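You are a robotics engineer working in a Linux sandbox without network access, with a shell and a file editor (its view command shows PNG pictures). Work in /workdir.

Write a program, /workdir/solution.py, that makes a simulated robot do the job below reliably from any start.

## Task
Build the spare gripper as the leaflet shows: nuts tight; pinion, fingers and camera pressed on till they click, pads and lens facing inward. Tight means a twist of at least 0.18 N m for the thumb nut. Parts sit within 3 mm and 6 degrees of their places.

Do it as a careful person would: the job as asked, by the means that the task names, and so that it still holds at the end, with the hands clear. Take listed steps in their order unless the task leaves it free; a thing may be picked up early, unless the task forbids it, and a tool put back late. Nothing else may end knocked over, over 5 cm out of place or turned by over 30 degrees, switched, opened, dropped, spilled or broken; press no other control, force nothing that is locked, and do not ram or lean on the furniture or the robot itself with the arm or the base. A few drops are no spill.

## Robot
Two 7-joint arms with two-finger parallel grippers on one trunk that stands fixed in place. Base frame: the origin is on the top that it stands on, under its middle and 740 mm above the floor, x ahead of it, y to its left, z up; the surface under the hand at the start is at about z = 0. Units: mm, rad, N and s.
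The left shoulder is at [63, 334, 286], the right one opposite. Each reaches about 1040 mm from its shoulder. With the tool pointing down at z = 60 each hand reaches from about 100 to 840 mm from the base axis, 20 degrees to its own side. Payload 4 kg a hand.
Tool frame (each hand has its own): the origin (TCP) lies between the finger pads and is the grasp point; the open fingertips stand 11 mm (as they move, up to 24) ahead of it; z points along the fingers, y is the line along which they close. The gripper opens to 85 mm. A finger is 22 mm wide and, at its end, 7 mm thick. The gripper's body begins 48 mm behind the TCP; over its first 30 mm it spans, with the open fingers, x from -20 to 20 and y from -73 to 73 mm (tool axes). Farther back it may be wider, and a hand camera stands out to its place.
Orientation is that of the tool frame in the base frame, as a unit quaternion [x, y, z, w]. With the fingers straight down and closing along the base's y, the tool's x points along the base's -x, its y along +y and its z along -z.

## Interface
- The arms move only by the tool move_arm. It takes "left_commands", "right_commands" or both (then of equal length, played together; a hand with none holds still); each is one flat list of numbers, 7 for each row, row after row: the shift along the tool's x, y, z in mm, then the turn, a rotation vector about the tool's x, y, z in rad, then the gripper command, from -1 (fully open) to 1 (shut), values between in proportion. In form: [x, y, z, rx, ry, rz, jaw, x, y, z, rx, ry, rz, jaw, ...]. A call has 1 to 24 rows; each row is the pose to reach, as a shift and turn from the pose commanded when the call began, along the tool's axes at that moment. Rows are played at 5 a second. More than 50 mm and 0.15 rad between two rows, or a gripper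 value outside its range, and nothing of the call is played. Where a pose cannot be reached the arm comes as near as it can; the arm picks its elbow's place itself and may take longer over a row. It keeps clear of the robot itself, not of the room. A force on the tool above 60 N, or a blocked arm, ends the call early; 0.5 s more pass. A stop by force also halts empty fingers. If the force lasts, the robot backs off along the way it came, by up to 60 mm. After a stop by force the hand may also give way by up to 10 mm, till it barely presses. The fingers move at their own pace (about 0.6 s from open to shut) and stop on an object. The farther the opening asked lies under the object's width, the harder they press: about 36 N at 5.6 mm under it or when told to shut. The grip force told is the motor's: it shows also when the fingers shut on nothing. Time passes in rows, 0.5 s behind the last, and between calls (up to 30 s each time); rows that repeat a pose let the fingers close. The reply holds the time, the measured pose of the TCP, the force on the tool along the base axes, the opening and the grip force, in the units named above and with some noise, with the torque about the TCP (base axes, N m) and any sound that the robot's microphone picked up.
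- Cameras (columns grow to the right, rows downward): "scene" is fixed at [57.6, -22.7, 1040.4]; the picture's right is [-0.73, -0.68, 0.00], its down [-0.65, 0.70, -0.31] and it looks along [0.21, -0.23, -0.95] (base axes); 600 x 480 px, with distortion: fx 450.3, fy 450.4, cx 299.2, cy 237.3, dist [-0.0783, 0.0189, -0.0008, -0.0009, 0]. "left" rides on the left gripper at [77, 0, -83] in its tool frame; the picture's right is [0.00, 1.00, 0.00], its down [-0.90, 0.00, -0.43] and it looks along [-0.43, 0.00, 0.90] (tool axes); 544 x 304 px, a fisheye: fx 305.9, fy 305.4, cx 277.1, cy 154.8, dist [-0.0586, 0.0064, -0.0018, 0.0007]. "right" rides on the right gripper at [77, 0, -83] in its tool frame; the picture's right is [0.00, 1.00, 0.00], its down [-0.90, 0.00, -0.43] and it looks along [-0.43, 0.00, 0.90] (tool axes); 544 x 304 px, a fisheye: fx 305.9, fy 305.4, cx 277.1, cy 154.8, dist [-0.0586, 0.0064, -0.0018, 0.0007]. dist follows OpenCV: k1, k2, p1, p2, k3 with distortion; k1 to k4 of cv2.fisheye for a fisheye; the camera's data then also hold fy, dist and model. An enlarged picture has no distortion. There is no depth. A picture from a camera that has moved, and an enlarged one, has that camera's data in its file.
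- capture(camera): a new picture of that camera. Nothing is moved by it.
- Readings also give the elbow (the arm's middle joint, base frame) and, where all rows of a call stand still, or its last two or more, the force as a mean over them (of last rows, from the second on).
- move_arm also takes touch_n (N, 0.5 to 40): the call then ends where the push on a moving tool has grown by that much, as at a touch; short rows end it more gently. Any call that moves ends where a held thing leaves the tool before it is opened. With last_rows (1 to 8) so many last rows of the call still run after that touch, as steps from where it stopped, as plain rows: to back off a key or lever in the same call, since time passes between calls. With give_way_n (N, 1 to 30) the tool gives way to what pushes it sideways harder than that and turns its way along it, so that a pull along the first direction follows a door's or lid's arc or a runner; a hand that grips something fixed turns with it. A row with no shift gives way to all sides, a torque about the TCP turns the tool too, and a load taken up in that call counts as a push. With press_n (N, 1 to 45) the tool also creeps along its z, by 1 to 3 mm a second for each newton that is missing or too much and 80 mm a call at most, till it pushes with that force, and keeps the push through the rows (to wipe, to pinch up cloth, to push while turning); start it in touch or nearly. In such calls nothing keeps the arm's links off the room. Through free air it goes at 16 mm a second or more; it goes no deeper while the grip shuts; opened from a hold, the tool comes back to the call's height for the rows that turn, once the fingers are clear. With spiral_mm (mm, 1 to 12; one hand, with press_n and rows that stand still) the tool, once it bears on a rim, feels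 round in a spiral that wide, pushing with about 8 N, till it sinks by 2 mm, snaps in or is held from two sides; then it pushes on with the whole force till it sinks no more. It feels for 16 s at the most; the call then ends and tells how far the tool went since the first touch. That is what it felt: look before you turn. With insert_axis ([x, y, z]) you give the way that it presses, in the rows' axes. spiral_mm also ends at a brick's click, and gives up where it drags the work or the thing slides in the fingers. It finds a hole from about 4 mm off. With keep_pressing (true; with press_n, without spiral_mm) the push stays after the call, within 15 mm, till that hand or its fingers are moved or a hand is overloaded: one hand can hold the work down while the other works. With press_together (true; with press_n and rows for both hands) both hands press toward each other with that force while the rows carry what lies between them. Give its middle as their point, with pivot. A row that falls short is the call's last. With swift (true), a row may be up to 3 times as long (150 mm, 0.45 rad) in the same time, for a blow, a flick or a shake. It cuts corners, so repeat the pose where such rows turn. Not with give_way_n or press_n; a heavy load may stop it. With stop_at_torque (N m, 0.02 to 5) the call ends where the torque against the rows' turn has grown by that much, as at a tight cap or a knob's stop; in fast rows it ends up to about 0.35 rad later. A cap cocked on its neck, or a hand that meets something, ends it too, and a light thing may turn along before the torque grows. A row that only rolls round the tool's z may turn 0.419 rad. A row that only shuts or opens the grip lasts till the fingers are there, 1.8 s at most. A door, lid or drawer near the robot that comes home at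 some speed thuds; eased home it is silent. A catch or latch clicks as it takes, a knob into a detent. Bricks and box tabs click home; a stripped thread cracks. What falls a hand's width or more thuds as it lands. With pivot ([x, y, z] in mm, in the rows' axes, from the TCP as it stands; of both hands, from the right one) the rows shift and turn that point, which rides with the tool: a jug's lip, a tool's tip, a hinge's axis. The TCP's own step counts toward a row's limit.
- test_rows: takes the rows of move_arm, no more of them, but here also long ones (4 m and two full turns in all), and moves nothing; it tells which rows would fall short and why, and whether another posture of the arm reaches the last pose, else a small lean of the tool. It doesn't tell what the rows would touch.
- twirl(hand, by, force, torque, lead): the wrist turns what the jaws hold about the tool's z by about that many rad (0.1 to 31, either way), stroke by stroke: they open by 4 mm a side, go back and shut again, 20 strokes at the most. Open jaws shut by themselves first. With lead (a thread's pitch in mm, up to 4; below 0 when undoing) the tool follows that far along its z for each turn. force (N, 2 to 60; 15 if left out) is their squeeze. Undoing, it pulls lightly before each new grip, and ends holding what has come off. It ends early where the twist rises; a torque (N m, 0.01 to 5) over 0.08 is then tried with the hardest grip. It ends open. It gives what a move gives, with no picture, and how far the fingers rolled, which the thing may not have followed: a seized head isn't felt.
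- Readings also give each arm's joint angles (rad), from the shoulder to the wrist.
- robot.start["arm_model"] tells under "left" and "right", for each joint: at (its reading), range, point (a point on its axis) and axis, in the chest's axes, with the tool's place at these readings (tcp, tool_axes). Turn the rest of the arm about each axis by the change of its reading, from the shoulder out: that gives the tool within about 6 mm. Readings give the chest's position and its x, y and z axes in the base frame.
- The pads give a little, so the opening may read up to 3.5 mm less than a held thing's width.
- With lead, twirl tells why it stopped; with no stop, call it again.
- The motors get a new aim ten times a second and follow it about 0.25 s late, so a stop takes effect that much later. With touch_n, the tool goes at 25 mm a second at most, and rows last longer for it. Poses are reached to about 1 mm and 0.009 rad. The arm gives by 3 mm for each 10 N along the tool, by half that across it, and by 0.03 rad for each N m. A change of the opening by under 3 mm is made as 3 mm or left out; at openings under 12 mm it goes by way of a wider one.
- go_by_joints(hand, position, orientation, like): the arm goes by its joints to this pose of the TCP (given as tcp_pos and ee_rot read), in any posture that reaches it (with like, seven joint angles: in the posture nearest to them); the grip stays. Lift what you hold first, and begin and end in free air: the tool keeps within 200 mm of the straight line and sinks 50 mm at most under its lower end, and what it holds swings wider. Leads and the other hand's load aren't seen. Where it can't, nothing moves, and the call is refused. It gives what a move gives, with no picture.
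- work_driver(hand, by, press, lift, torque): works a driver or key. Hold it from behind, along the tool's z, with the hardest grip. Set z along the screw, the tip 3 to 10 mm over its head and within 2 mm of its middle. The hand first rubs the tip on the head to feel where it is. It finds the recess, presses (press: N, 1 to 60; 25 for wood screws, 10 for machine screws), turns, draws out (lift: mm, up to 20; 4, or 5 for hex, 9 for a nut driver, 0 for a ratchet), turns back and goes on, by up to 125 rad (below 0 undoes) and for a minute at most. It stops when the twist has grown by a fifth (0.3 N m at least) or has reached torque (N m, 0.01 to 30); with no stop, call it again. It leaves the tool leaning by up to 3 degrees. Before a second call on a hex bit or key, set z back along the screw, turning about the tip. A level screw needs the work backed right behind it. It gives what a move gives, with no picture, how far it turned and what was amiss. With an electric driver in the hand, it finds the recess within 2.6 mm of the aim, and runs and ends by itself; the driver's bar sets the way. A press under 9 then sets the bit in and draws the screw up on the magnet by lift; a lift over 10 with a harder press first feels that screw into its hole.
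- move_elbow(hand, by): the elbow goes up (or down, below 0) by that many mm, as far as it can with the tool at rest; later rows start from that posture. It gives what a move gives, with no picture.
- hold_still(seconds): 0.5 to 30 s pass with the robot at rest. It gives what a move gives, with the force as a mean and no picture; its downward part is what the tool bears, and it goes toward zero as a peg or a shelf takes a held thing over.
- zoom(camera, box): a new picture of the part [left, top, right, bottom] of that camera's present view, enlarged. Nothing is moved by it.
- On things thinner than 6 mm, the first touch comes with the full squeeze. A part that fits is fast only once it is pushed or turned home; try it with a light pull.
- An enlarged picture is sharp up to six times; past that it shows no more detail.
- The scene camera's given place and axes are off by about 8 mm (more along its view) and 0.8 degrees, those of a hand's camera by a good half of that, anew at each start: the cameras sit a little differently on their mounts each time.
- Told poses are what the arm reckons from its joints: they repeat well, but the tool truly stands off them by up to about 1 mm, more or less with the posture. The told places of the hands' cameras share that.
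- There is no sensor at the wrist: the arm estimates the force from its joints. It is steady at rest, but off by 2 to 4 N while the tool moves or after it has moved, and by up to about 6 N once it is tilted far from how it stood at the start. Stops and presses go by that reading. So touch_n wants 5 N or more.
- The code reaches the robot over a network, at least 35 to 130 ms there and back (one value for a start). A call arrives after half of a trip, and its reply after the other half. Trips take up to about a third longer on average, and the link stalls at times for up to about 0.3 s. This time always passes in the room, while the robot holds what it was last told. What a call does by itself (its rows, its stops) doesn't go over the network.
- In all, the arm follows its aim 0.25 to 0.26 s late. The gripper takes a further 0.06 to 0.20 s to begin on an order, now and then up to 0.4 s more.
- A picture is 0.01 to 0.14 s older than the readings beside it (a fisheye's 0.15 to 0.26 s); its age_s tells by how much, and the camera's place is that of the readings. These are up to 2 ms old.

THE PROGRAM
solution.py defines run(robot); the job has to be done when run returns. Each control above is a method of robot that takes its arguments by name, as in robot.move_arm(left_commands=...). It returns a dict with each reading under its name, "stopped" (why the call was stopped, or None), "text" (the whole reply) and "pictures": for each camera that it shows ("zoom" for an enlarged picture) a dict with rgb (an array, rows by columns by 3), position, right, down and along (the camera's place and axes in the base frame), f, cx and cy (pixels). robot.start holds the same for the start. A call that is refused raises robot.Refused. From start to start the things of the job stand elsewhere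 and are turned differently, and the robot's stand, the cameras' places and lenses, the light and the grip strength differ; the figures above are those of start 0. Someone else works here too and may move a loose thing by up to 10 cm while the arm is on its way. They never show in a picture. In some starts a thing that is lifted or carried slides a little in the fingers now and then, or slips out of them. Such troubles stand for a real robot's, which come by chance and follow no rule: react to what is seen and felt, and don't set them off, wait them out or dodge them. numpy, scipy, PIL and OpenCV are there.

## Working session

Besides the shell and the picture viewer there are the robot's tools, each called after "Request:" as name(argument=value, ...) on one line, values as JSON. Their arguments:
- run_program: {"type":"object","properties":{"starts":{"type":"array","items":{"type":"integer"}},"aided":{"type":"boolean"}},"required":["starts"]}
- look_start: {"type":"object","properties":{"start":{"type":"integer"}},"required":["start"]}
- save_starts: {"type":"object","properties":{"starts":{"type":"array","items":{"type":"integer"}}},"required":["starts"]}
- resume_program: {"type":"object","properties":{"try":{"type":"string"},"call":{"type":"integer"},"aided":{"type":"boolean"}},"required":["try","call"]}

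Start 0 reads:
time: 0.0
left_tcp_pos: [458.1, -38.4, 370.9]
left_ee_rot: [0.0, 1.0, 0.0, 0.0]
left_force: [0.0, 0.0, 0.0]
left_wrist_torque: [0.0, 0.0, 0.0]
left_width: 85.1
left_gripper_force: 0.0
left_joint angles: [0.642, 0.595, -0.239, 0.846, 0.134, 1.712, 2.32]
left_elbow: [251.0, 194.1, 635.3]
right_tcp_pos: [347.3, -517.8, 368.2]
right_ee_rot: [0.0, 1.0, 0.0, 0.0]
right_force: [0.0, 0.0, 0.0]
right_wrist_torque: [0.0, 0.0, 0.0]
right_width: 85.1
right_gripper_force: 0.1
right_joint angles: [-0.244, 0.066, 0.368, 1.597, -0.024, 1.484, -2.527]
right_elbow: [87.9, -343.0, 705.9]
chest position: [0.1, -0.0, 285.8]
chest axes: [[1.0, 0.0, 0.0], [0.0, 1.0, 0.0], [0.0, 0.0, 1.0]]
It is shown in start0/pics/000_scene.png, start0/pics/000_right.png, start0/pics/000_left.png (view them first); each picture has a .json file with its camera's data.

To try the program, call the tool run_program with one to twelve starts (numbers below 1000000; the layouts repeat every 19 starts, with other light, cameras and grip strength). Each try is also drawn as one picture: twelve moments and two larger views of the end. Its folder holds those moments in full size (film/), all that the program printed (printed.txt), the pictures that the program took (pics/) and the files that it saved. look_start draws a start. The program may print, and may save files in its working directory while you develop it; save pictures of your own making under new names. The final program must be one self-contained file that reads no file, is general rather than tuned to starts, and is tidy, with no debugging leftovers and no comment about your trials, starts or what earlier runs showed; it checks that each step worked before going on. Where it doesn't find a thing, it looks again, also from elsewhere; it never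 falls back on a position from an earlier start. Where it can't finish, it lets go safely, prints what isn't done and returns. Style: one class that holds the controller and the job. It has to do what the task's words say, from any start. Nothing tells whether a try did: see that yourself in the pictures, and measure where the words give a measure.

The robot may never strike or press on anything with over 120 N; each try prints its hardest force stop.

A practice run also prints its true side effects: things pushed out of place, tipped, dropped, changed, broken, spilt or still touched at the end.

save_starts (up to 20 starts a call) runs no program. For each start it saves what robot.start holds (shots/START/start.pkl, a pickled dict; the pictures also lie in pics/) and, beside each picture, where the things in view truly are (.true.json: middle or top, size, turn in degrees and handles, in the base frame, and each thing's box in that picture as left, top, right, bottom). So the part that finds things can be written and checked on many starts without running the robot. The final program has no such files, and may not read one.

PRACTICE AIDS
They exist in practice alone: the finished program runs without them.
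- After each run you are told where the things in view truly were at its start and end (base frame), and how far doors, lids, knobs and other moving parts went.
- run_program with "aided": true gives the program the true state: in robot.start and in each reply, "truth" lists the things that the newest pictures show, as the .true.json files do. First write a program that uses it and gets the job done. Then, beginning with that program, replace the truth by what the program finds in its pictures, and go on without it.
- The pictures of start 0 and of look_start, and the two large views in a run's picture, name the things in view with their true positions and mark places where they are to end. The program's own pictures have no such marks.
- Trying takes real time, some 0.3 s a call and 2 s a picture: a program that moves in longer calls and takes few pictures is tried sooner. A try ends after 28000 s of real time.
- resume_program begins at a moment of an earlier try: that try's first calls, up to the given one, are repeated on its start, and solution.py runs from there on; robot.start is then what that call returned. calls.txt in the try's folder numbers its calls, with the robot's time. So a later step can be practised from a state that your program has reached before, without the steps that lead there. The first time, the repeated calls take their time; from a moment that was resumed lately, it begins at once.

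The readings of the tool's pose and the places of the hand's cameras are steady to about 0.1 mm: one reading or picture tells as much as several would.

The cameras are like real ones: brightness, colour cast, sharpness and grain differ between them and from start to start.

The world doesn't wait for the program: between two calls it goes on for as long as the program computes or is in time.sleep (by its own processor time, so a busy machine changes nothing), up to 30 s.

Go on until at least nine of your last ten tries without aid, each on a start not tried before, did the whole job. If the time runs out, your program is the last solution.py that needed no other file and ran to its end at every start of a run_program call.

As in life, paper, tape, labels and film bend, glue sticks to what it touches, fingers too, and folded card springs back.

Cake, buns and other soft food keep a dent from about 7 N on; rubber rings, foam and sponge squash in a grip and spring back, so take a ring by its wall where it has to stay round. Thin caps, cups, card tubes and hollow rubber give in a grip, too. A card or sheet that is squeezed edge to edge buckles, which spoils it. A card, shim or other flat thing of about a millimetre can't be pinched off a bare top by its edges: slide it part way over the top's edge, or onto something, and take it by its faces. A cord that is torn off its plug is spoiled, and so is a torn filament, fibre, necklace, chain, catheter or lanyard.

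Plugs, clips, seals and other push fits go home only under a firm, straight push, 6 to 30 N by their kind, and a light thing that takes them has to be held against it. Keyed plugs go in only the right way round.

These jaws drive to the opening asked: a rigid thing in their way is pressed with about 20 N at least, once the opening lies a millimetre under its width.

```bash
cd /workdir; ls -laR . | head -50; cat start0/pics/*.json; nproc; free -g; python3 -c "import cv2, scipy, numpy; print(cv2.__version__, scipy.__version__, numpy.__version__)"
```

```text
.:
total 16
drwxr-xr-x  4 agent agent 4096 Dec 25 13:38 .
drwxr-xr-x 22 root  root  4096 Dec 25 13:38 ..
drwxr-xr-x  2 agent agent 4096 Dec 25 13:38 pics
drwxr-xr-x  3 agent agent 4096 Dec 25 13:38 start0

./pics:
total 8
drwxr-xr-x 2 agent agent 4096 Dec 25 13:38 .
drwxr-xr-x 4 agent agent 4096 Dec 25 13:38 ..

./start0:
total 12
drwxr-xr-x 3 agent agent 4096 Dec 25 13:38 .
drwxr-xr-x 4 agent agent 4096 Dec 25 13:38 ..
drwxr-xr-x 2 agent agent 4096 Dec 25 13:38 pics

./start0/pics:
total 840
drwxr-xr-x 2 agent agent   4096 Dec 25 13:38 .
drwxr-xr-x 3 agent agent   4096 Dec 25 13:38 ..
-rw-r--r-- 1 agent agent    269 Jan  1  1970 000_left.json
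-rw-r--r-- 1 agent agent 228186 Jan  1  1970 000_left.png
-rw-r--r-- 1 agent agent    269 Jan  1  1970 000_right.json
-rw-r--r-- 1 agent agent 203816 Jan  1  1970 000_right.png
-rw-r--r-- 1 agent agent    274 Jan  1  1970 000_scene.json
-rw-r--r-- 1 agent agent 405235 Jan  1  1970 000_scene.png
{"position": [381.3, -39.4, 453.8], "right": [-0.0017, 1.0, 0.0007], "down": [0.9029, 0.0012, 0.4299], "along": [0.4299, 0.0014, -0.9029], "f": 305.9, "cx": 277.1, "cy": 154.8, "fy": 305.4, "dist": [-0.0586, 0.0064, -0.0018, 0.0007], "model": "fisheye", "age_s": 0.239}{"position": [270.2, -517.8, 450.6], "right": [-0.002, 1.0, 0.0014], "down": [0.9028, 0.0012, 0.4302], "along": [0.4302, 0.0022, -0.9028], "f": 305.9, "cx": 277.1, "cy": 154.8, "fy": 305.4, "dist": [-0.0586, 0.0064, -0.0018, 0.0007], "model": "fisheye", "age_s": 0.238}{"position": [57.6, -22.7, 1040.4], "right": [-0.732, -0.6813, 0.0], "down": [-0.6477, 0.6959, -0.3101], "along": [0.2113, -0.227, -0.9507], "f": 450.3, "cx": 299.2, "cy": 237.3, "fy": 450.4, "dist": [-0.0783, 0.0189, -0.0008, -0.0009, 0], "model": "radial", "age_s": 0.092}2
               total        used        free      shared  buff/cache   available
Mem:               3           0           3           0           0           3
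Swap:              0           0           0
4.12.0 1.16.1 2.3.5
```

View /workdir/start0/pics/000_scene.png

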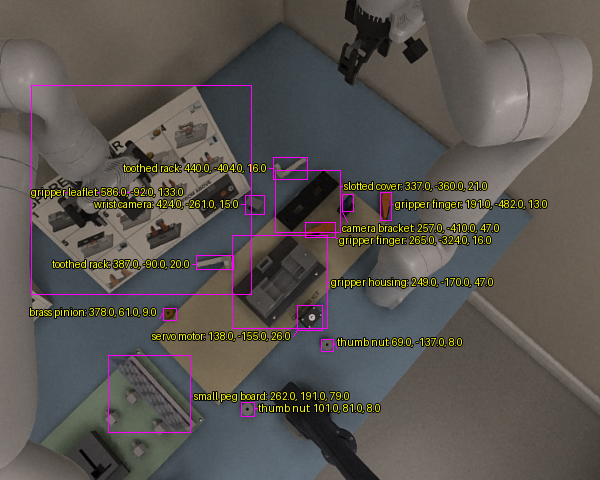

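View /workdir/start0/pics/000_right.png

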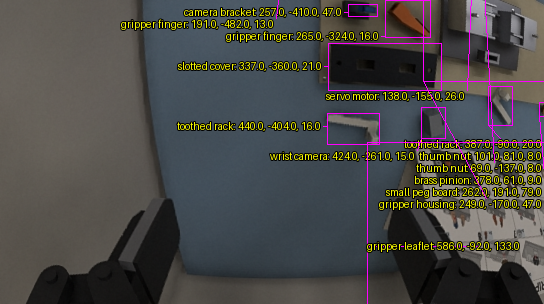

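View /workdir/start0/pics/000_left.png

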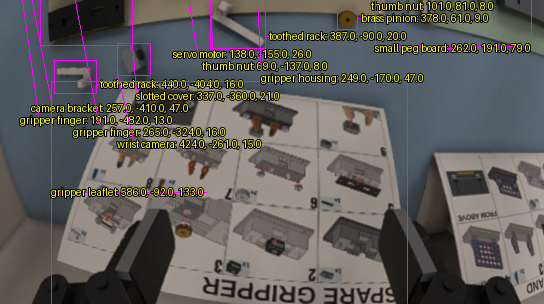

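Request:
save_starts(starts=[0,1,2,3,4,5,6,7,8,9,10,11,12,13,14,15,16,17,18])

```text
shots/0: start.pkl, pics/000_scene.true.json, pics/000_right.true.json, pics/000_left.true.json
shots/1: start.pkl, pics/000_scene.true.json, pics/000_right.true.json, pics/000_left.true.json
shots/2: start.pkl, pics/000_scene.true.json, pics/000_right.true.json, pics/000_left.true.json
shots/3: start.pkl, pics/000_scene.true.json, pics/000_right.true.json, pics/000_left.true.json
shots/4: start.pkl, pics/000_scene.true.json, pics/000_right.true.json, pics/000_left.true.json
shots/5: start.pkl, pics/000_scene.true.json, pics/000_right.true.json, pics/000_left.true.json
shots/6: start.pkl, pics/000_scene.true.json, pics/000_right.true.json, pics/000_left.true.json
shots/7: start.pkl, pics/000_scene.true.json, pics/000_right.true.json, pics/000_left.true.json
shots/8: start.pkl, pics/000_scene.true.json, pics/000_right.true.json, pics/000_left.true.json
shots/9: start.pkl, pics/000_scene.true.json, pics/000_right.true.json, pics/000_left.true.json
shots/10: start.pkl, pics/000_scene.true.json, pics/000_right.true.json, pics/000_left.true.json
shots/11: start.pkl, pics/000_scene.true.json, pics/000_right.true.json, pics/000_left.true.json
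shots/12: start.pkl, pics/000_scene.true.json, pics/000_right.true.json, pics/000_left.true.json
shots/13: start.pkl, pics/000_scene.true.json, pics/000_right.true.json, pics/000_left.true.json
shots/14: start.pkl, pics/000_scene.true.json, pics/000_right.true.json, pics/000_left.true.json
shots/15: start.pkl, pics/000_scene.true.json, pics/000_right.true.json, pics/000_left.true.json
shots/16: start.pkl, pics/000_scene.true.json, pics/000_right.true.json, pics/000_left.true.json
shots/17: start.pkl, pics/000_scene.true.json, pics/000_right.true.json, pics/000_left.true.json
shots/18: start.pkl, pics/000_scene.true.json, pics/000_right.true.json, pics/000_left.true.json
```

```bash
cd /workdir; ls -R shots/0; cat shots/0/pics/000_scene.true.json; echo; python3 -c "
import pickle
d=pickle.load(open('shots/0/start.pkl','rb'))
for k,v in d.items():
    if k=='pictures':
        for c,p in v.items(): print(c,{kk:(vv if kk!='rgb' else vv.shape) for kk,vv in p.items()})
    else: print(k,repr(v))
"
```

```text
shots/0:
pics
start.pkl

shots/0/pics:
000_left.json
000_left.png
000_left.true.json
000_right.json
000_right.png
000_right.true.json
000_scene.json
000_scene.png
000_scene.true.json
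{"time_s": 0.0, "things": [{"name": "servo motor", "centre": [138.0, -155.0, 26.0], "size": [44.0, 30.0, 46.0], "yaw": -90.0, "tilt": 16, "foot_top_z": [0.0, 53.0], "box": [297, 305, 322, 330]}, {"name": "toothed rack", "centre": [440.0, -404.0, 16.0], "size": [84.0, 30.0, 32.0], "yaw": -98.0, "tilt": 0, "foot_top_z": [0.0, 32.0], "box": [273, 157, 307, 179]}, {"name": "toothed rack", "centre": [387.0, -90.0, 20.0], "size": [84.0, 30.0, 32.0], "yaw": 56.0, "tilt": 5, "foot_top_z": [0.0, 40.0], "box": [196, 255, 233, 269]}, {"name": "slotted cover", "centre": [337.0, -360.0, 21.0], "size": [172.0, 56.0, 5.0], "yaw": -90.0, "tilt": 0, "foot_top_z": [18.0, 23.0], "box": [275, 170, 340, 232]}, {"name": "camera bracket", "centre": [257.0, -410.0, 47.0], "size": [24.0, 8.0, 75.0], "yaw": -90.0, "tilt": 0, "foot_top_z": [9.0, 84.0], "box": [342, 194, 353, 211]}, {"name": "thumb nut", "centre": [101.0, 81.0, 8.0], "size": [26.0, 26.0, 16.0], "yaw": -44.0, "tilt": 0, "foot_top_z": [0.0, 16.0], "box": [241, 402, 254, 416]}, {"name": "gripper finger", "centre": [191.0, -482.0, 13.0], "size": [23.0, 22.0, 68.0], "yaw": -150.0, "tilt": 86, "foot_top_z": [0.0, 27.0], "box": [380, 192, 391, 220]}, {"name": "thumb nut", "centre": [69.0, -137.0, 8.0], "size": [26.0, 26.0, 16.0], "yaw": -160.0, "tilt": 0, "foot_top_z": [0.0, 16.0], "box": [321, 339, 333, 351]}, {"name": "gripper finger", "centre": [265.0, -324.0, 16.0], "size": [23.0, 22.0, 68.0], "yaw": 143.0, "tilt": 92, "foot_top_z": [4.0, 29.0], "box": [305, 222, 335, 237]}, {"name": "brass pinion", "centre": [378.0, 61.0, 9.0], "size": [26.0, 26.0, 9.0], "yaw": 134.0, "tilt": 20, "foot_top_z": [-2.0, 19.0], "box": [163, 308, 176, 320]}, {"name": "wrist camera", "centre": [424.0, -261.0, 15.0], "size": [38.0, 29.0, 30.0], "yaw": -161.0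, "tilt": 0, "foot_top_z": [0.0, 30.0], "box": [245, 195, 264, 214]}, {"name": "gripper leaflet", "centre": [586.0, -92.0, 133.0], "size": [420.0, 193.0, 265.0], "yaw": -97.0, "tilt": 0, "foot_top_z": [0.0, 265.0], "box": [31, 85, 251, 294]}, {"name": "small peg board", "centre": [262.0, 191.0, 79.0], "size": [196.0, 140.0, 7.0], "yaw": 180.0, "tilt": 90, "foot_top_z": [9.0, 149.0], "box": [108, 355, 190, 432]}, {"name": "gripper housing", "centre": [249.0, -170.0, 47.0], "size": [190.0, 125.0, 81.0], "yaw": -90.0, "tilt": 0, "foot_top_z": [6.0, 87.0], "box": [232, 235, 327, 328]}]}
stopped None
text 'time: 0.0\nleft_tcp_pos: [458.1, -38.4, 370.9]\nleft_ee_rot: [0.0, 1.0, 0.0, 0.0]\nleft_force: [0.0, 0.0, 0.0]\nleft_wrist_torque: [0.0, 0.0, 0.0]\nleft_width: 85.1\nleft_gripper_force: 0.0\nleft_joint angles: [0.642, 0.595, -0.239, 0.846, 0.134, 1.712, 2.32]\nleft_elbow: [251.0, 194.1, 635.3]\nright_tcp_pos: [347.3, -517.8, 368.2]\nright_ee_rot: [0.0, 1.0, 0.0, 0.0]\nright_force: [0.0, 0.0, 0.0]\nright_wrist_torque: [0.0, 0.0, 0.0]\nright_width: 85.1\nright_gripper_force: 0.1\nright_joint angles: [-0.244, 0.066, 0.368, 1.597, -0.024, 1.484, -2.527]\nright_elbow: [87.9, -343.0, 705.9]\nchest position: [0.1, -0.0, 285.8]\nchest axes: [[1.0, 0.0, 0.0], [0.0, 1.0, 0.0], [0.0, 0.0, 1.0]]'
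time 0.0
left_tcp_pos [458.1, -38.4, 370.9]
left_ee_rot [0.0, 1.0, 0.0, 0.0]
left_force [0.0, 0.0, 0.0]
left_wrist_torque [0.0, 0.0, 0.0]
left_width 85.1
left_gripper_force 0.0
left_joint angles [0.642, 0.595, -0.239, 0.846, 0.134, 1.712, 2.32]
left_elbow [251.0, 194.1, 635.3]
right_tcp_pos [347.3, -517.8, 368.2]
right_ee_rot [0.0, 1.0, 0.0, 0.0]
right_force [0.0, 0.0, 0.0]
right_wrist_torque [0.0, 0.0, 0.0]
right_width 85.1
right_gripper_force 0.1
right_joint angles [-0.244, 0.066, 0.368, 1.597, -0.024, 1.484, -2.527]
right_elbow [87.9, -343.0, 705.9]
chest position [0.1, -0.0, 285.8]
chest axes [[1.0, 0.0, 0.0], [0.0, 1.0, 0.0], [0.0, 0.0, 1.0]]
scene {'position': array([  57.6,  -22.7, 1040.4]), 'right': array([-0.732 , -0.6813,  0.    ]), 'down': array([-0.6477,  0.6959, -0.3101]), 'along': array([ 0.2113, -0.227 , -0.9507]), 'f': 450.3, 'cx': 299.2, 'cy': 237.3, 'fy': 450.4, 'dist': array([-0.0783,  0.0189, -0.0008, -0.0009,  0.    ]), 'model': 'radial', 'age_s': 0.092, 'rgb': (480, 600, 3)}
right {'position': array([ 270.2, -517.8,  450.6]), 'right': array([-0.002 ,  1.    ,  0.0014]), 'down': array([0.9028, 0.0012, 0.4302]), 'along': array([ 0.4302,  0.0022, -0.9028]), 'f': 305.9, 'cx': 277.1, 'cy': 154.8, 'fy': 305.4, 'dist': array([-0.0586,  0.0064, -0.0018,  0.0007]), 'model': 'fisheye', 'age_s': 0.238, 'rgb': (304, 544, 3)}
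left {'position': array([381.3, -39.4, 453.8]), 'right': array([-1.7e-03,  1.0e+00,  7.0e-04]), 'down': array([0.9029, 0.0012, 0.4299]), 'along': array([ 0.4299,  0.0014, -0.9029]), 'f': 305.9, 'cx': 277.1, 'cy': 154.8, 'fy': 305.4, 'dist': array([-0.0586,  0.0064, -0.0018,  0.0007]), 'model': 'fisheye', 'age_s': 0.239, 'rgb': (304, 544, 3)}
arm_model {'left': {'at': [0.64176, 0.59498, -0.23876, 0.84614, 0.13387, 1.71234, 2.31989], 'range': [[-3.05433, 3.05433], [-2.19911, 2.19911], [-3.05433, 3.05433], [0.03491, 2.53073], [-3.05433, 3.05433], [-2.04204, 2.04204], [-3.05433, 3.05433]], 'point': [[60.0, 330.0, -128.3], [63.2, 334.3, 0.0], [161.5, 268.8, 174.3], [251.2, 194.0, 349.3], [387.0, 38.7, 379.6], [458.3, -38.2, 394.6], [458.2, -38.4, 227.1]], 'axis': [[0.0, 0.0, -1.0], [0.5986, 0.801, 0.0], [0.449, -0.3355, 0.8282], [0.7386, 0.661, -0.1326], [0.6742, -0.7249, 0.1413], [0.7323, 0.681, -0.0004], [-0.0001, -0.0005, -1.0]], 'slides': [False, False, False, False, False, False, False], 'tcp': [458.2, -38.5, 85.1], 'tool_axes': [[-1.0, 0.0, 0.0001], [0.0, 1.0, -0.0005], [-0.0001, -0.0005, -1.0]]}, 'right': {'at': [-0.24452, 0.06597, 0.36861, 1.59698, -0.02409, 1.48336, -2.52671], 'range': [[-3.05433, 3.05433], [-2.19911, 2.19911], [-3.05433, 3.05433], [0.03491, 2.53073], [-3.05433, 3.05433], [-2.04204, 2.04204], [-3.05433, 3.05433]], 'point': [[60.0, -330.0, -128.3], [58.7, -335.2, 0.0], [70.6, -344.8, 210.0], [87.7, -342.9, 419.7], [261.0, -457.4, 401.3], [347.4, -518.1, 392.1], [347.5, -517.9, 224.6]], 'axis': [[0.0, 0.0, 1.0], [0.2421, 0.9703, 0.0], [-0.0639, 0.0159, -0.9978], [0.5746, 0.8181, -0.0237], [-0.814, 0.5743, 0.0875], [0.5765, 0.8171, 0.0002], [0.0, -0.0003, 1.0]], 'slides': [False, False, False, False, False, False, False], 'tcp': [347.4, -517.8, 82.6], 'tool_axes':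 [[-1.0, -0.0004, 0.0], [-0.0004, 1.0, 0.0003], [0.0, 0.0003, -1.0]]}}
```

```bash
cd /workdir; python3 -c "
from PIL import Image
for g in range(0,19,6):
    W=Image.new('RGB',(1800,960))
    for i in range(6):
        if g+i<19:
            W.paste(Image.open(f'shots/{g+i}/pics/000_scene.png'),((i%3)*600,(i//3)*480))
    W.save(f'/tmp/sc{g}.png')
"; pip list 2>/dev/null; which gcc g++ cc
```

```text
which: no gcc in (/usr/local/sbin:/usr/local/bin:/usr/sbin:/usr/bin:/sbin:/bin)
which: no g++ in (/usr/local/sbin:/usr/local/bin:/usr/sbin:/usr/bin:/sbin:/bin)
which: no cc in (/usr/local/sbin:/usr/local/bin:/usr/sbin:/usr/bin:/sbin:/bin)
```

View /tmp/sc0.png

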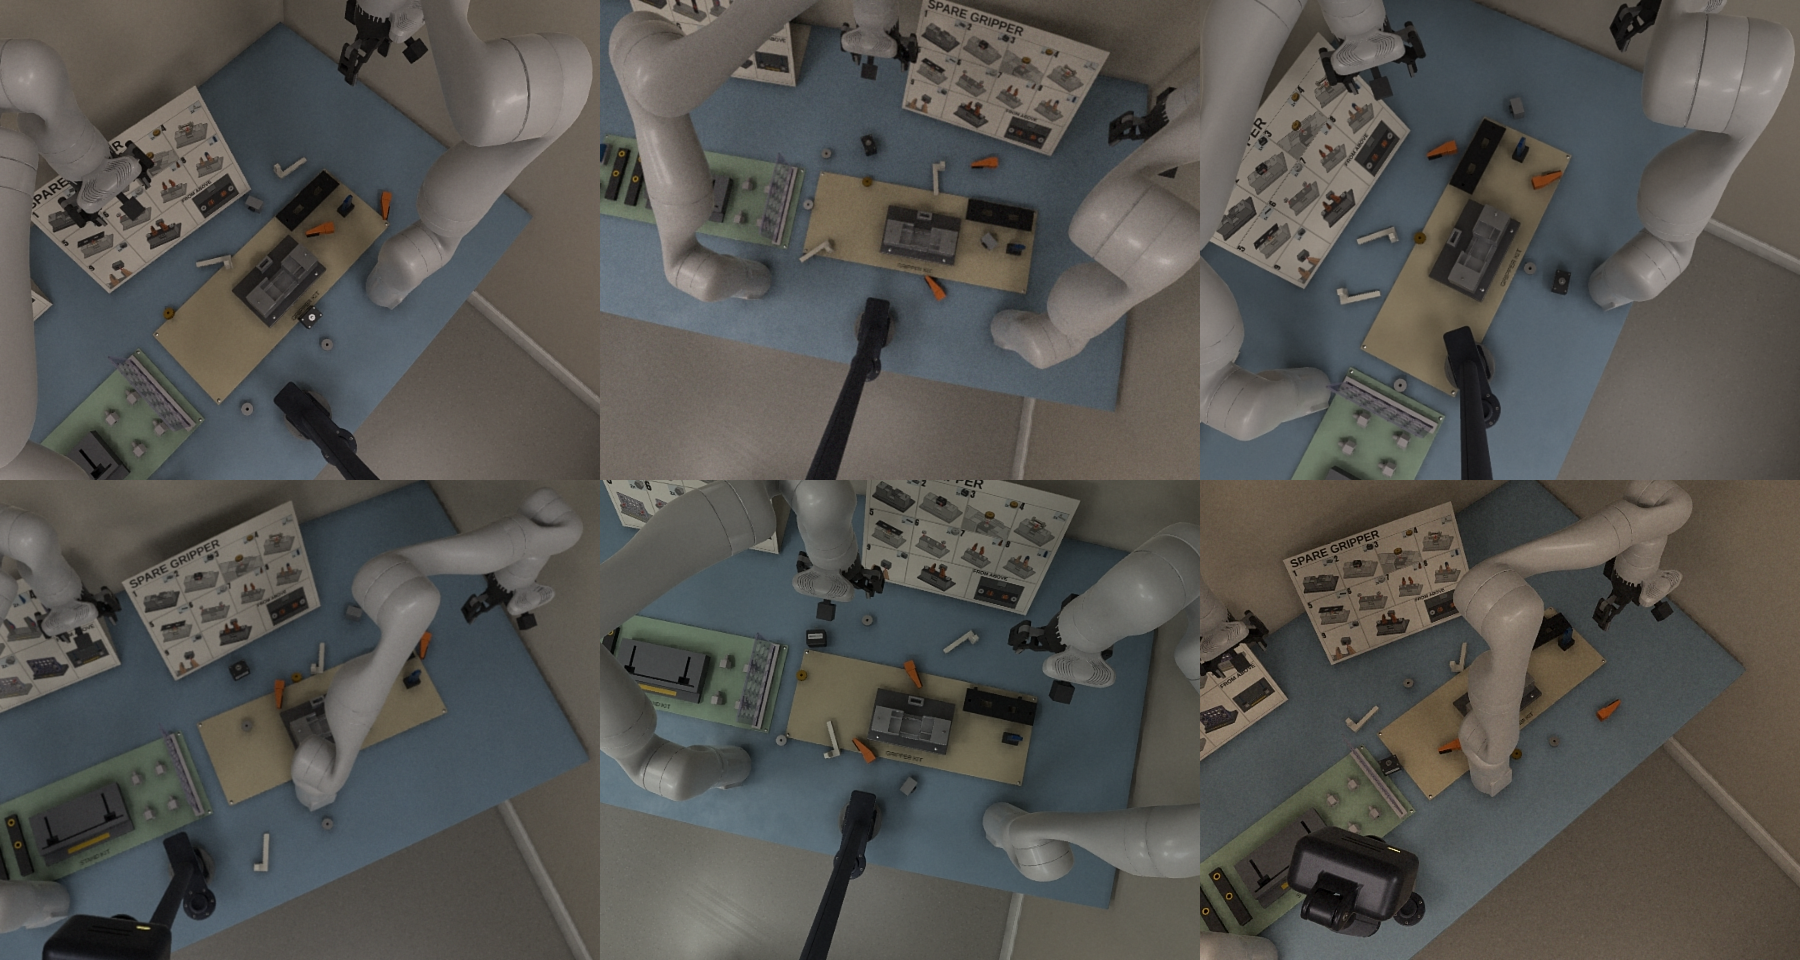

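```bash
cd /workdir; cat > solution.py <<'EOF'
import numpy as np, time
def run(robot):
    t=time.time()
    r=robot.zoom(camera="scene", box=[115,15,330,205])
    print(r.keys(), {k:(v if k!='rgb' else v.shape) for k,v in r['pictures']['zoom'].items()}, r['text'])
    for box in ([125,60,225,140],[200,30,300,110],[140,110,240,190],[220,80,320,160]):
        r=robot.zoom(camera="scene", box=box)
    print(time.time()-t)
    print([a for a in dir(robot) if not a.startswith('_')])
    print(robot.start.get('truth'))
EOF
```

```text
(no output)
```

Request:
run_program(starts=[3], aided=true)

```text
start 3: the program ran to its end; ended at 0 s after 5 calls; force stops 0; side effects: none; picture: runs/002_start3/film.png
truly, at the start (base frame, mm): servo motor middle [403.0, -278.0, 23.0], turned 96.0 degrees; toothed rack middle [-26.0, -158.0, 16.0], turned -25.0 degrees; toothed rack middle [360.0, -471.0, 19.0], turned -27.0 degrees; slotted cover middle [287.0, -610.0, 21.0], turned -90.0 degrees; camera bracket middle [207.0, -660.0, 47.0], turned -90.0 degrees; thumb nut middle [-29.0, -322.0, 8.0], turned -178.0 degrees; gripper finger middle [282.0, -732.0, 10.0], turned -133.0 degrees; thumb nut middle [262.0, -240.0, 14.0], turned 172.0 degrees; gripper finger middle [306.0, -342.0, 16.0], turned -121.0 degrees; brass pinion middle [332.0, -402.0, 8.0], turned 150.0 degrees; wrist camera middle [433.0, -608.0, 15.0], turned 49.0 degrees; small peg board middle [212.0, -59.0, 79.0], turned 180.0 degrees; stand leaflet middle [641.0, 200.0, 133.0], turned -90.0 degrees; hexagon plug middle [251.0, -12.0, 18.0], turned -90.0 degrees; hexagon plug middle [251.0, 48.0, 18.0], turned -90.0 degrees; gripper leaflet middle [564.0, -320.0, 133.0],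 turned -84.0 degrees
truly, at the end (base frame, mm): servo motor middle [403.0, -278.0, 23.0], turned 96.0 degrees; toothed rack middle [-26.0, -158.0, 16.0], turned -25.0 degrees; toothed rack middle [360.0, -471.0, 19.0], turned -27.0 degrees; slotted cover middle [287.0, -610.0, 21.0], turned -90.0 degrees; camera bracket middle [207.0, -660.0, 47.0], turned -90.0 degrees; thumb nut middle [-29.0, -322.0, 8.0], turned -178.0 degrees; gripper finger middle [282.0, -732.0, 10.0], turned -133.0 degrees; thumb nut middle [262.0, -240.0, 14.0], turned 172.0 degrees; gripper finger middle [306.0, -342.0, 16.0], turned -121.0 degrees; brass pinion middle [332.0, -402.0, 8.0], turned 150.0 degrees; wrist camera middle [433.0, -608.0, 15.0], turned 49.0 degrees; small peg board middle [212.0, -59.0, 79.0], turned 180.0 degrees; stand leaflet middle [641.0, 200.0, 133.0], turned -90.0 degrees; hexagon plug middle [251.0, -12.0, 18.0], turned -90.0 degrees; hexagon plug middle [251.0, 48.0, 18.0], turned -90.0 degrees; gripper leaflet middle [564.0, -320.0, 133.0], turned -84.0 degrees
, 'down': array([-0.8752,  0.3962, -0.2776]), 'along': array([ 0.2529, -0.1145, -0.9607]), 'f': 1462.5, 'cx': 492.7, 'cy': 558.6, 'age_s': 0.067, 'rgb': (479, 600, 3)} 2.47 times; it has an f, cx and cy of its own
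3.0248122215270996
['Refused', 'start']
[{'name': 'servo motor', 'centre': [403.0, -278.0, 23.0], 'size': [44.0, 30.0, 46.0], 'yaw': 96.0, 'tilt': 0, 'foot_top_z': [0.0, 47.0]}, {'name': 'toothed rack', 'centre': [-26.0, -158.0, 16.0], 'size': [84.0, 30.0, 32.0], 'yaw': -25.0, 'tilt': 0, 'foot_top_z': [0.0, 32.0]}, {'name': 'toothed rack', 'centre': [360.0, -471.0, 19.0], 'size': [84.0, 30.0, 32.0], 'yaw': -27.0, 'tilt': 5, 'foot_top_z': [-1.0, 39.0]}, {'name': 'slotted cover', 'centre': [287.0, -610.0, 21.0], 'size': [172.0, 56.0, 5.0], 'yaw': -90.0, 'tilt': 0, 'foot_top_z': [18.0, 23.0]}, {'name': 'camera bracket', 'centre': [207.0, -660.0, 47.0], 'size': [24.0, 8.0, 75.0], 'yaw': -90.0, 'tilt': 0, 'foot_top_z': [9.0, 84.0]}, {'name': 'thumb nut', 'centre': [-29.0, -322.0, 8.0], 'size': [26.0, 26.0, 16.0], 'yaw': -178.0, 'tilt': 0, 'foot_top_z': [0.0, 16.0]}, {'name': 'gripper finger', 'centre': [282.0, -732.0, 10.0], 'size': [23.0, 22.0, 68.0], 'yaw': -133.0, 'tilt': 92, 'foot_top_z': [-2.0, 23.0]}, {'name': 'thumb nut', 'centre': [262.0, -240.0, 14.0], 'size': [26.0, 26.0, 16.0], 'yaw': 172.0, 'tilt': 0, 'foot_top_z': [6.0, 22.0]}, {'name': 'gripper finger', 'centre': [306.0, -342.0, 16.0], 'size': [23.0, 22.0, 68.0], 'yaw': -121.0, 'tilt': 92, 'foot_top_z': [4.0, 29.0]}, {'name': 'brass pinion', 'centre': [332.0, -402.0, 8.0], 'size': [26.0, 26.0, 9.0], 'yaw': 150.0, 'tilt': 16, 'foot_top_z': [-1.0, 17.0]}, {'name': 'wrist camera', 'centre': [433.0, -608.0, 15.0], 'size': [38.0, 29.0, 30.0], 'yaw': 49.0, 'tilt': 0, 'foot_top_z': [0.0, 30.0]}, {'name': 'small peg board', 'centre': [212.0, -59.0, 79.0], 'size': [196.0, 140.0, 7.0], 'yaw': 180.0, 'tilt': 90, 'foot_top_z': [9.0, 149.0]}, {'name': 'stand leaflet', 'centre': [641.0, 200.0, 133.0], 'size': [420.0, 193.0, 265.0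], 'yaw': -90.0, 'tilt': 0, 'foot_top_z': [0.0, 265.0]}, {'name': 'hexagon plug', 'centre': [251.0, -12.0, 18.0], 'size': [27.0, 23.0, 34.0], 'yaw': -90.0, 'tilt': 90, 'foot_top_z': [6.0, 29.0]}, {'name': 'hexagon plug', 'centre': [251.0, 48.0, 18.0], 'size': [27.0, 23.0, 34.0], 'yaw': -90.0, 'tilt': 90, 'foot_top_z': [6.0, 29.0]}, {'name': 'gripper leaflet', 'centre': [564.0, -320.0, 133.0], 'size': [420.0, 193.0, 265.0], 'yaw': -84.0, 'tilt': 0, 'foot_top_z': [0.0, 265.0]}]
```

```bash
cd /workdir; ls -R runs/002_start3; cat runs/002_start3/calls.txt; head -c 1200 runs/002_start3/printed.txt
```

```text
runs/002_start3:
calls.txt
film
film.png
pics
printed.txt
solution.py

runs/002_start3/film:
00_0s.png
01_0s.png
02_0s.png
03_0s.png
04_0s.png
05_0s.png
06_0s.png
07_0s.png
08_0s.png
09_0s.png
10_0s.png
11_0s.png

runs/002_start3/pics:
000_left.json
000_left.png
000_right.json
000_right.png
000_scene.json
000_scene.png
001_zoom.json
001_zoom.png
002_zoom.json
002_zoom.png
003_zoom.json
003_zoom.png
004_zoom.json
004_zoom.png
005_zoom.json
005_zoom.png
1 0.1 s zoom
2 0.1 s zoom
3 0.2 s zoom
4 0.2 s zoom
5 0.3 s zoom
dict_keys(['stopped', 'text', '2.47 times; it has an f, cx and cy of its own', 'truth', 'pictures']) {'position': array([-148. , -193.4, 1408.3]), 'right': array([-0.4124, -0.911 ,  0.    ]), 'down': array([-0.8752,  0.3962, -0.2776]), 'along': array([ 0.2529, -0.1145, -0.9607]), 'f': 1462.5, 'cx': 492.7, 'cy': 558.6, 'age_s': 0.067, 'rgb': (479, 600, 3)} 2.47 times; it has an f, cx and cy of its own
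3.0248122215270996
['Refused', 'start']
[{'name': 'servo motor', 'centre': [403.0, -278.0, 23.0], 'size': [44.0, 30.0, 46.0], 'yaw': 96.0, 'tilt': 0, 'foot_top_z': [0.0, 47.0]}, {'name': 'toothed rack', 'centre': [-26.0, -158.0, 16.0], 'size': [84.0, 30.0, 32.0], 'yaw': -25.0, 'tilt': 0, 'foot_top_z': [0.0, 32.0]}, {'name': 'toothed rack', 'centre': [360.0, -471.0, 19.0], 'size': [84.0, 30.0, 32.0], 'yaw': -27.0, 'tilt': 5, 'foot_top_z': [-1.0, 39.0]}, {'name': 'slotted cover', 'centre': [287.0, -610.0, 21.0], 'size': [172.0, 56.0, 5.0], 'yaw': -90.0, 'tilt': 0, 'foot_top_z': [18.0, 23.0]}, {'name': 'camera bracket', 'centre': [207.0, -660.0, 47.0], 'size': [24.0, 8.0, 75.0], 'yaw': -90.0, 'tilt': 0, 'foot_top_z': [9.0, 84.0]}, {'name': 'thumb nut', 'centre': [-29.0, -322.0, 8.0], 'siz
```

View /workdir/runs/002_start3/pics/001_zoom.png

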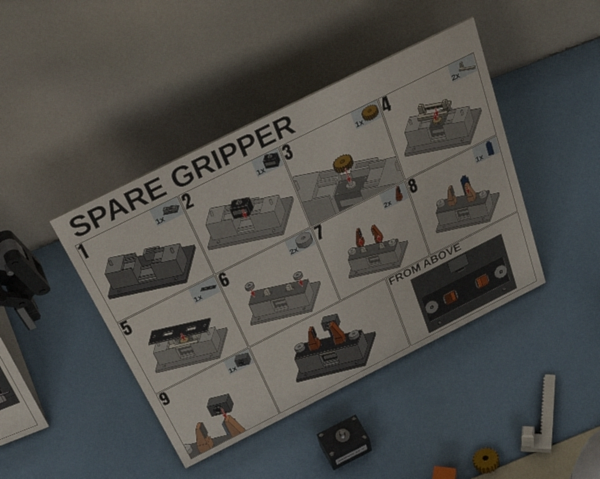

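View /workdir/runs/002_start3/film.png

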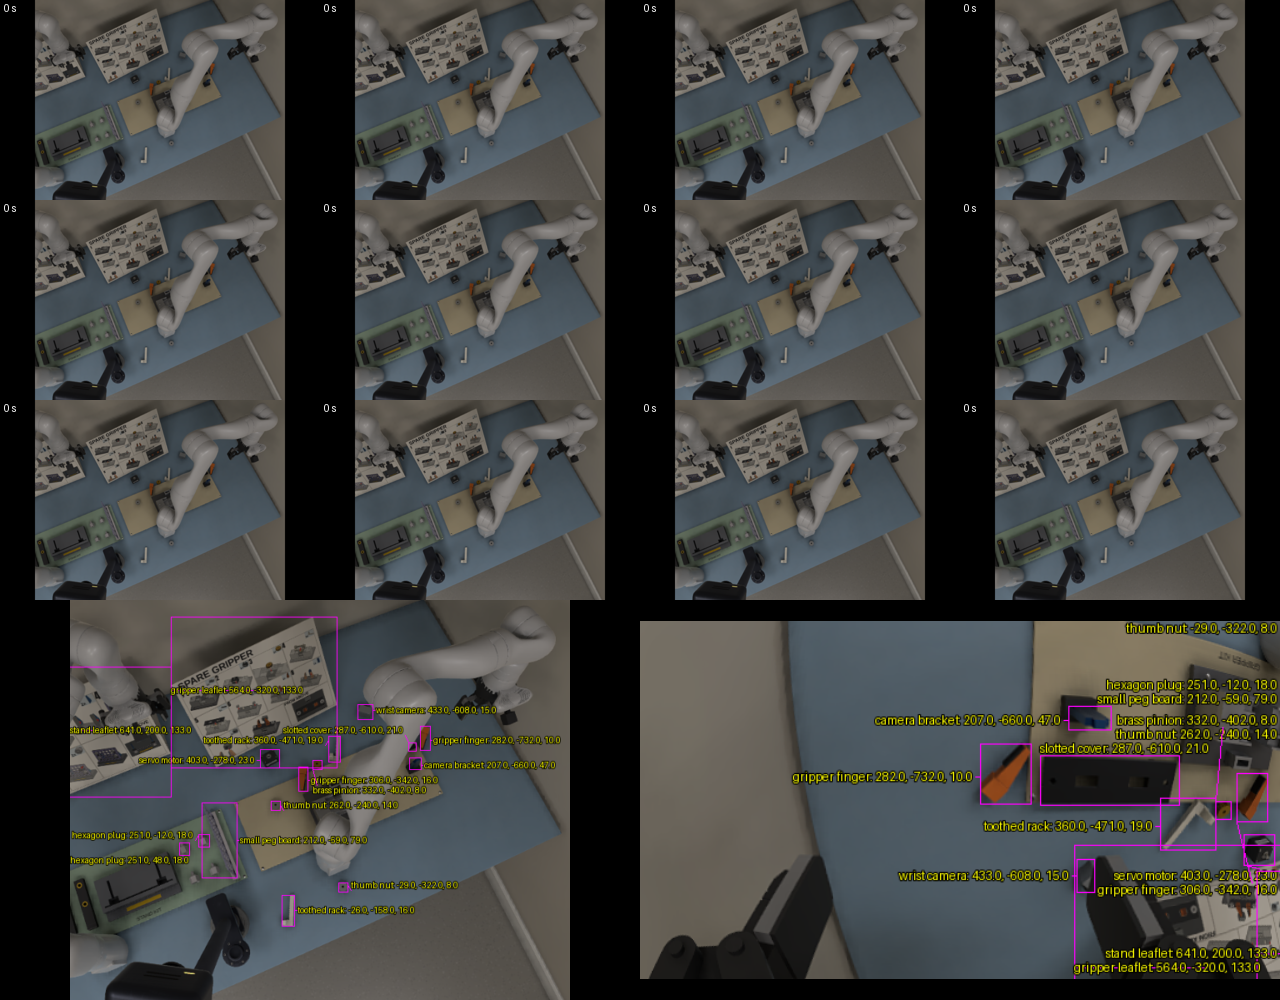

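```bash
cd /workdir; cat > /tmp/mont.py <<'EOF'
import sys
from PIL import Image
out=sys.argv[1]; cols=int(sys.argv[2]); fs=sys.argv[3:]
ims=[Image.open(f).convert('RGB') for f in fs]
w=max(i.width for i in ims); h=max(i.height for i in ims)
rows=(len(ims)+cols-1)//cols
W=Image.new('RGB',(w*cols,h*rows))
from PIL import ImageDraw
for k,i in enumerate(ims):
    W.paste(i,((k%cols)*w,(k//cols)*h))
    ImageDraw.Draw(W).text(((k%cols)*w+2,(k//cols)*h+2),fs[k].split('/')[-1][:-4],fill=(255,255,0))
W.save(out)
EOF
mkdir -p dev; cp /tmp/mont.py dev/mont.py; python3 dev/mont.py /tmp/a.png 2 runs/002_start3/pics/00[2-5]_zoom.png
```

```text
(no output)
```

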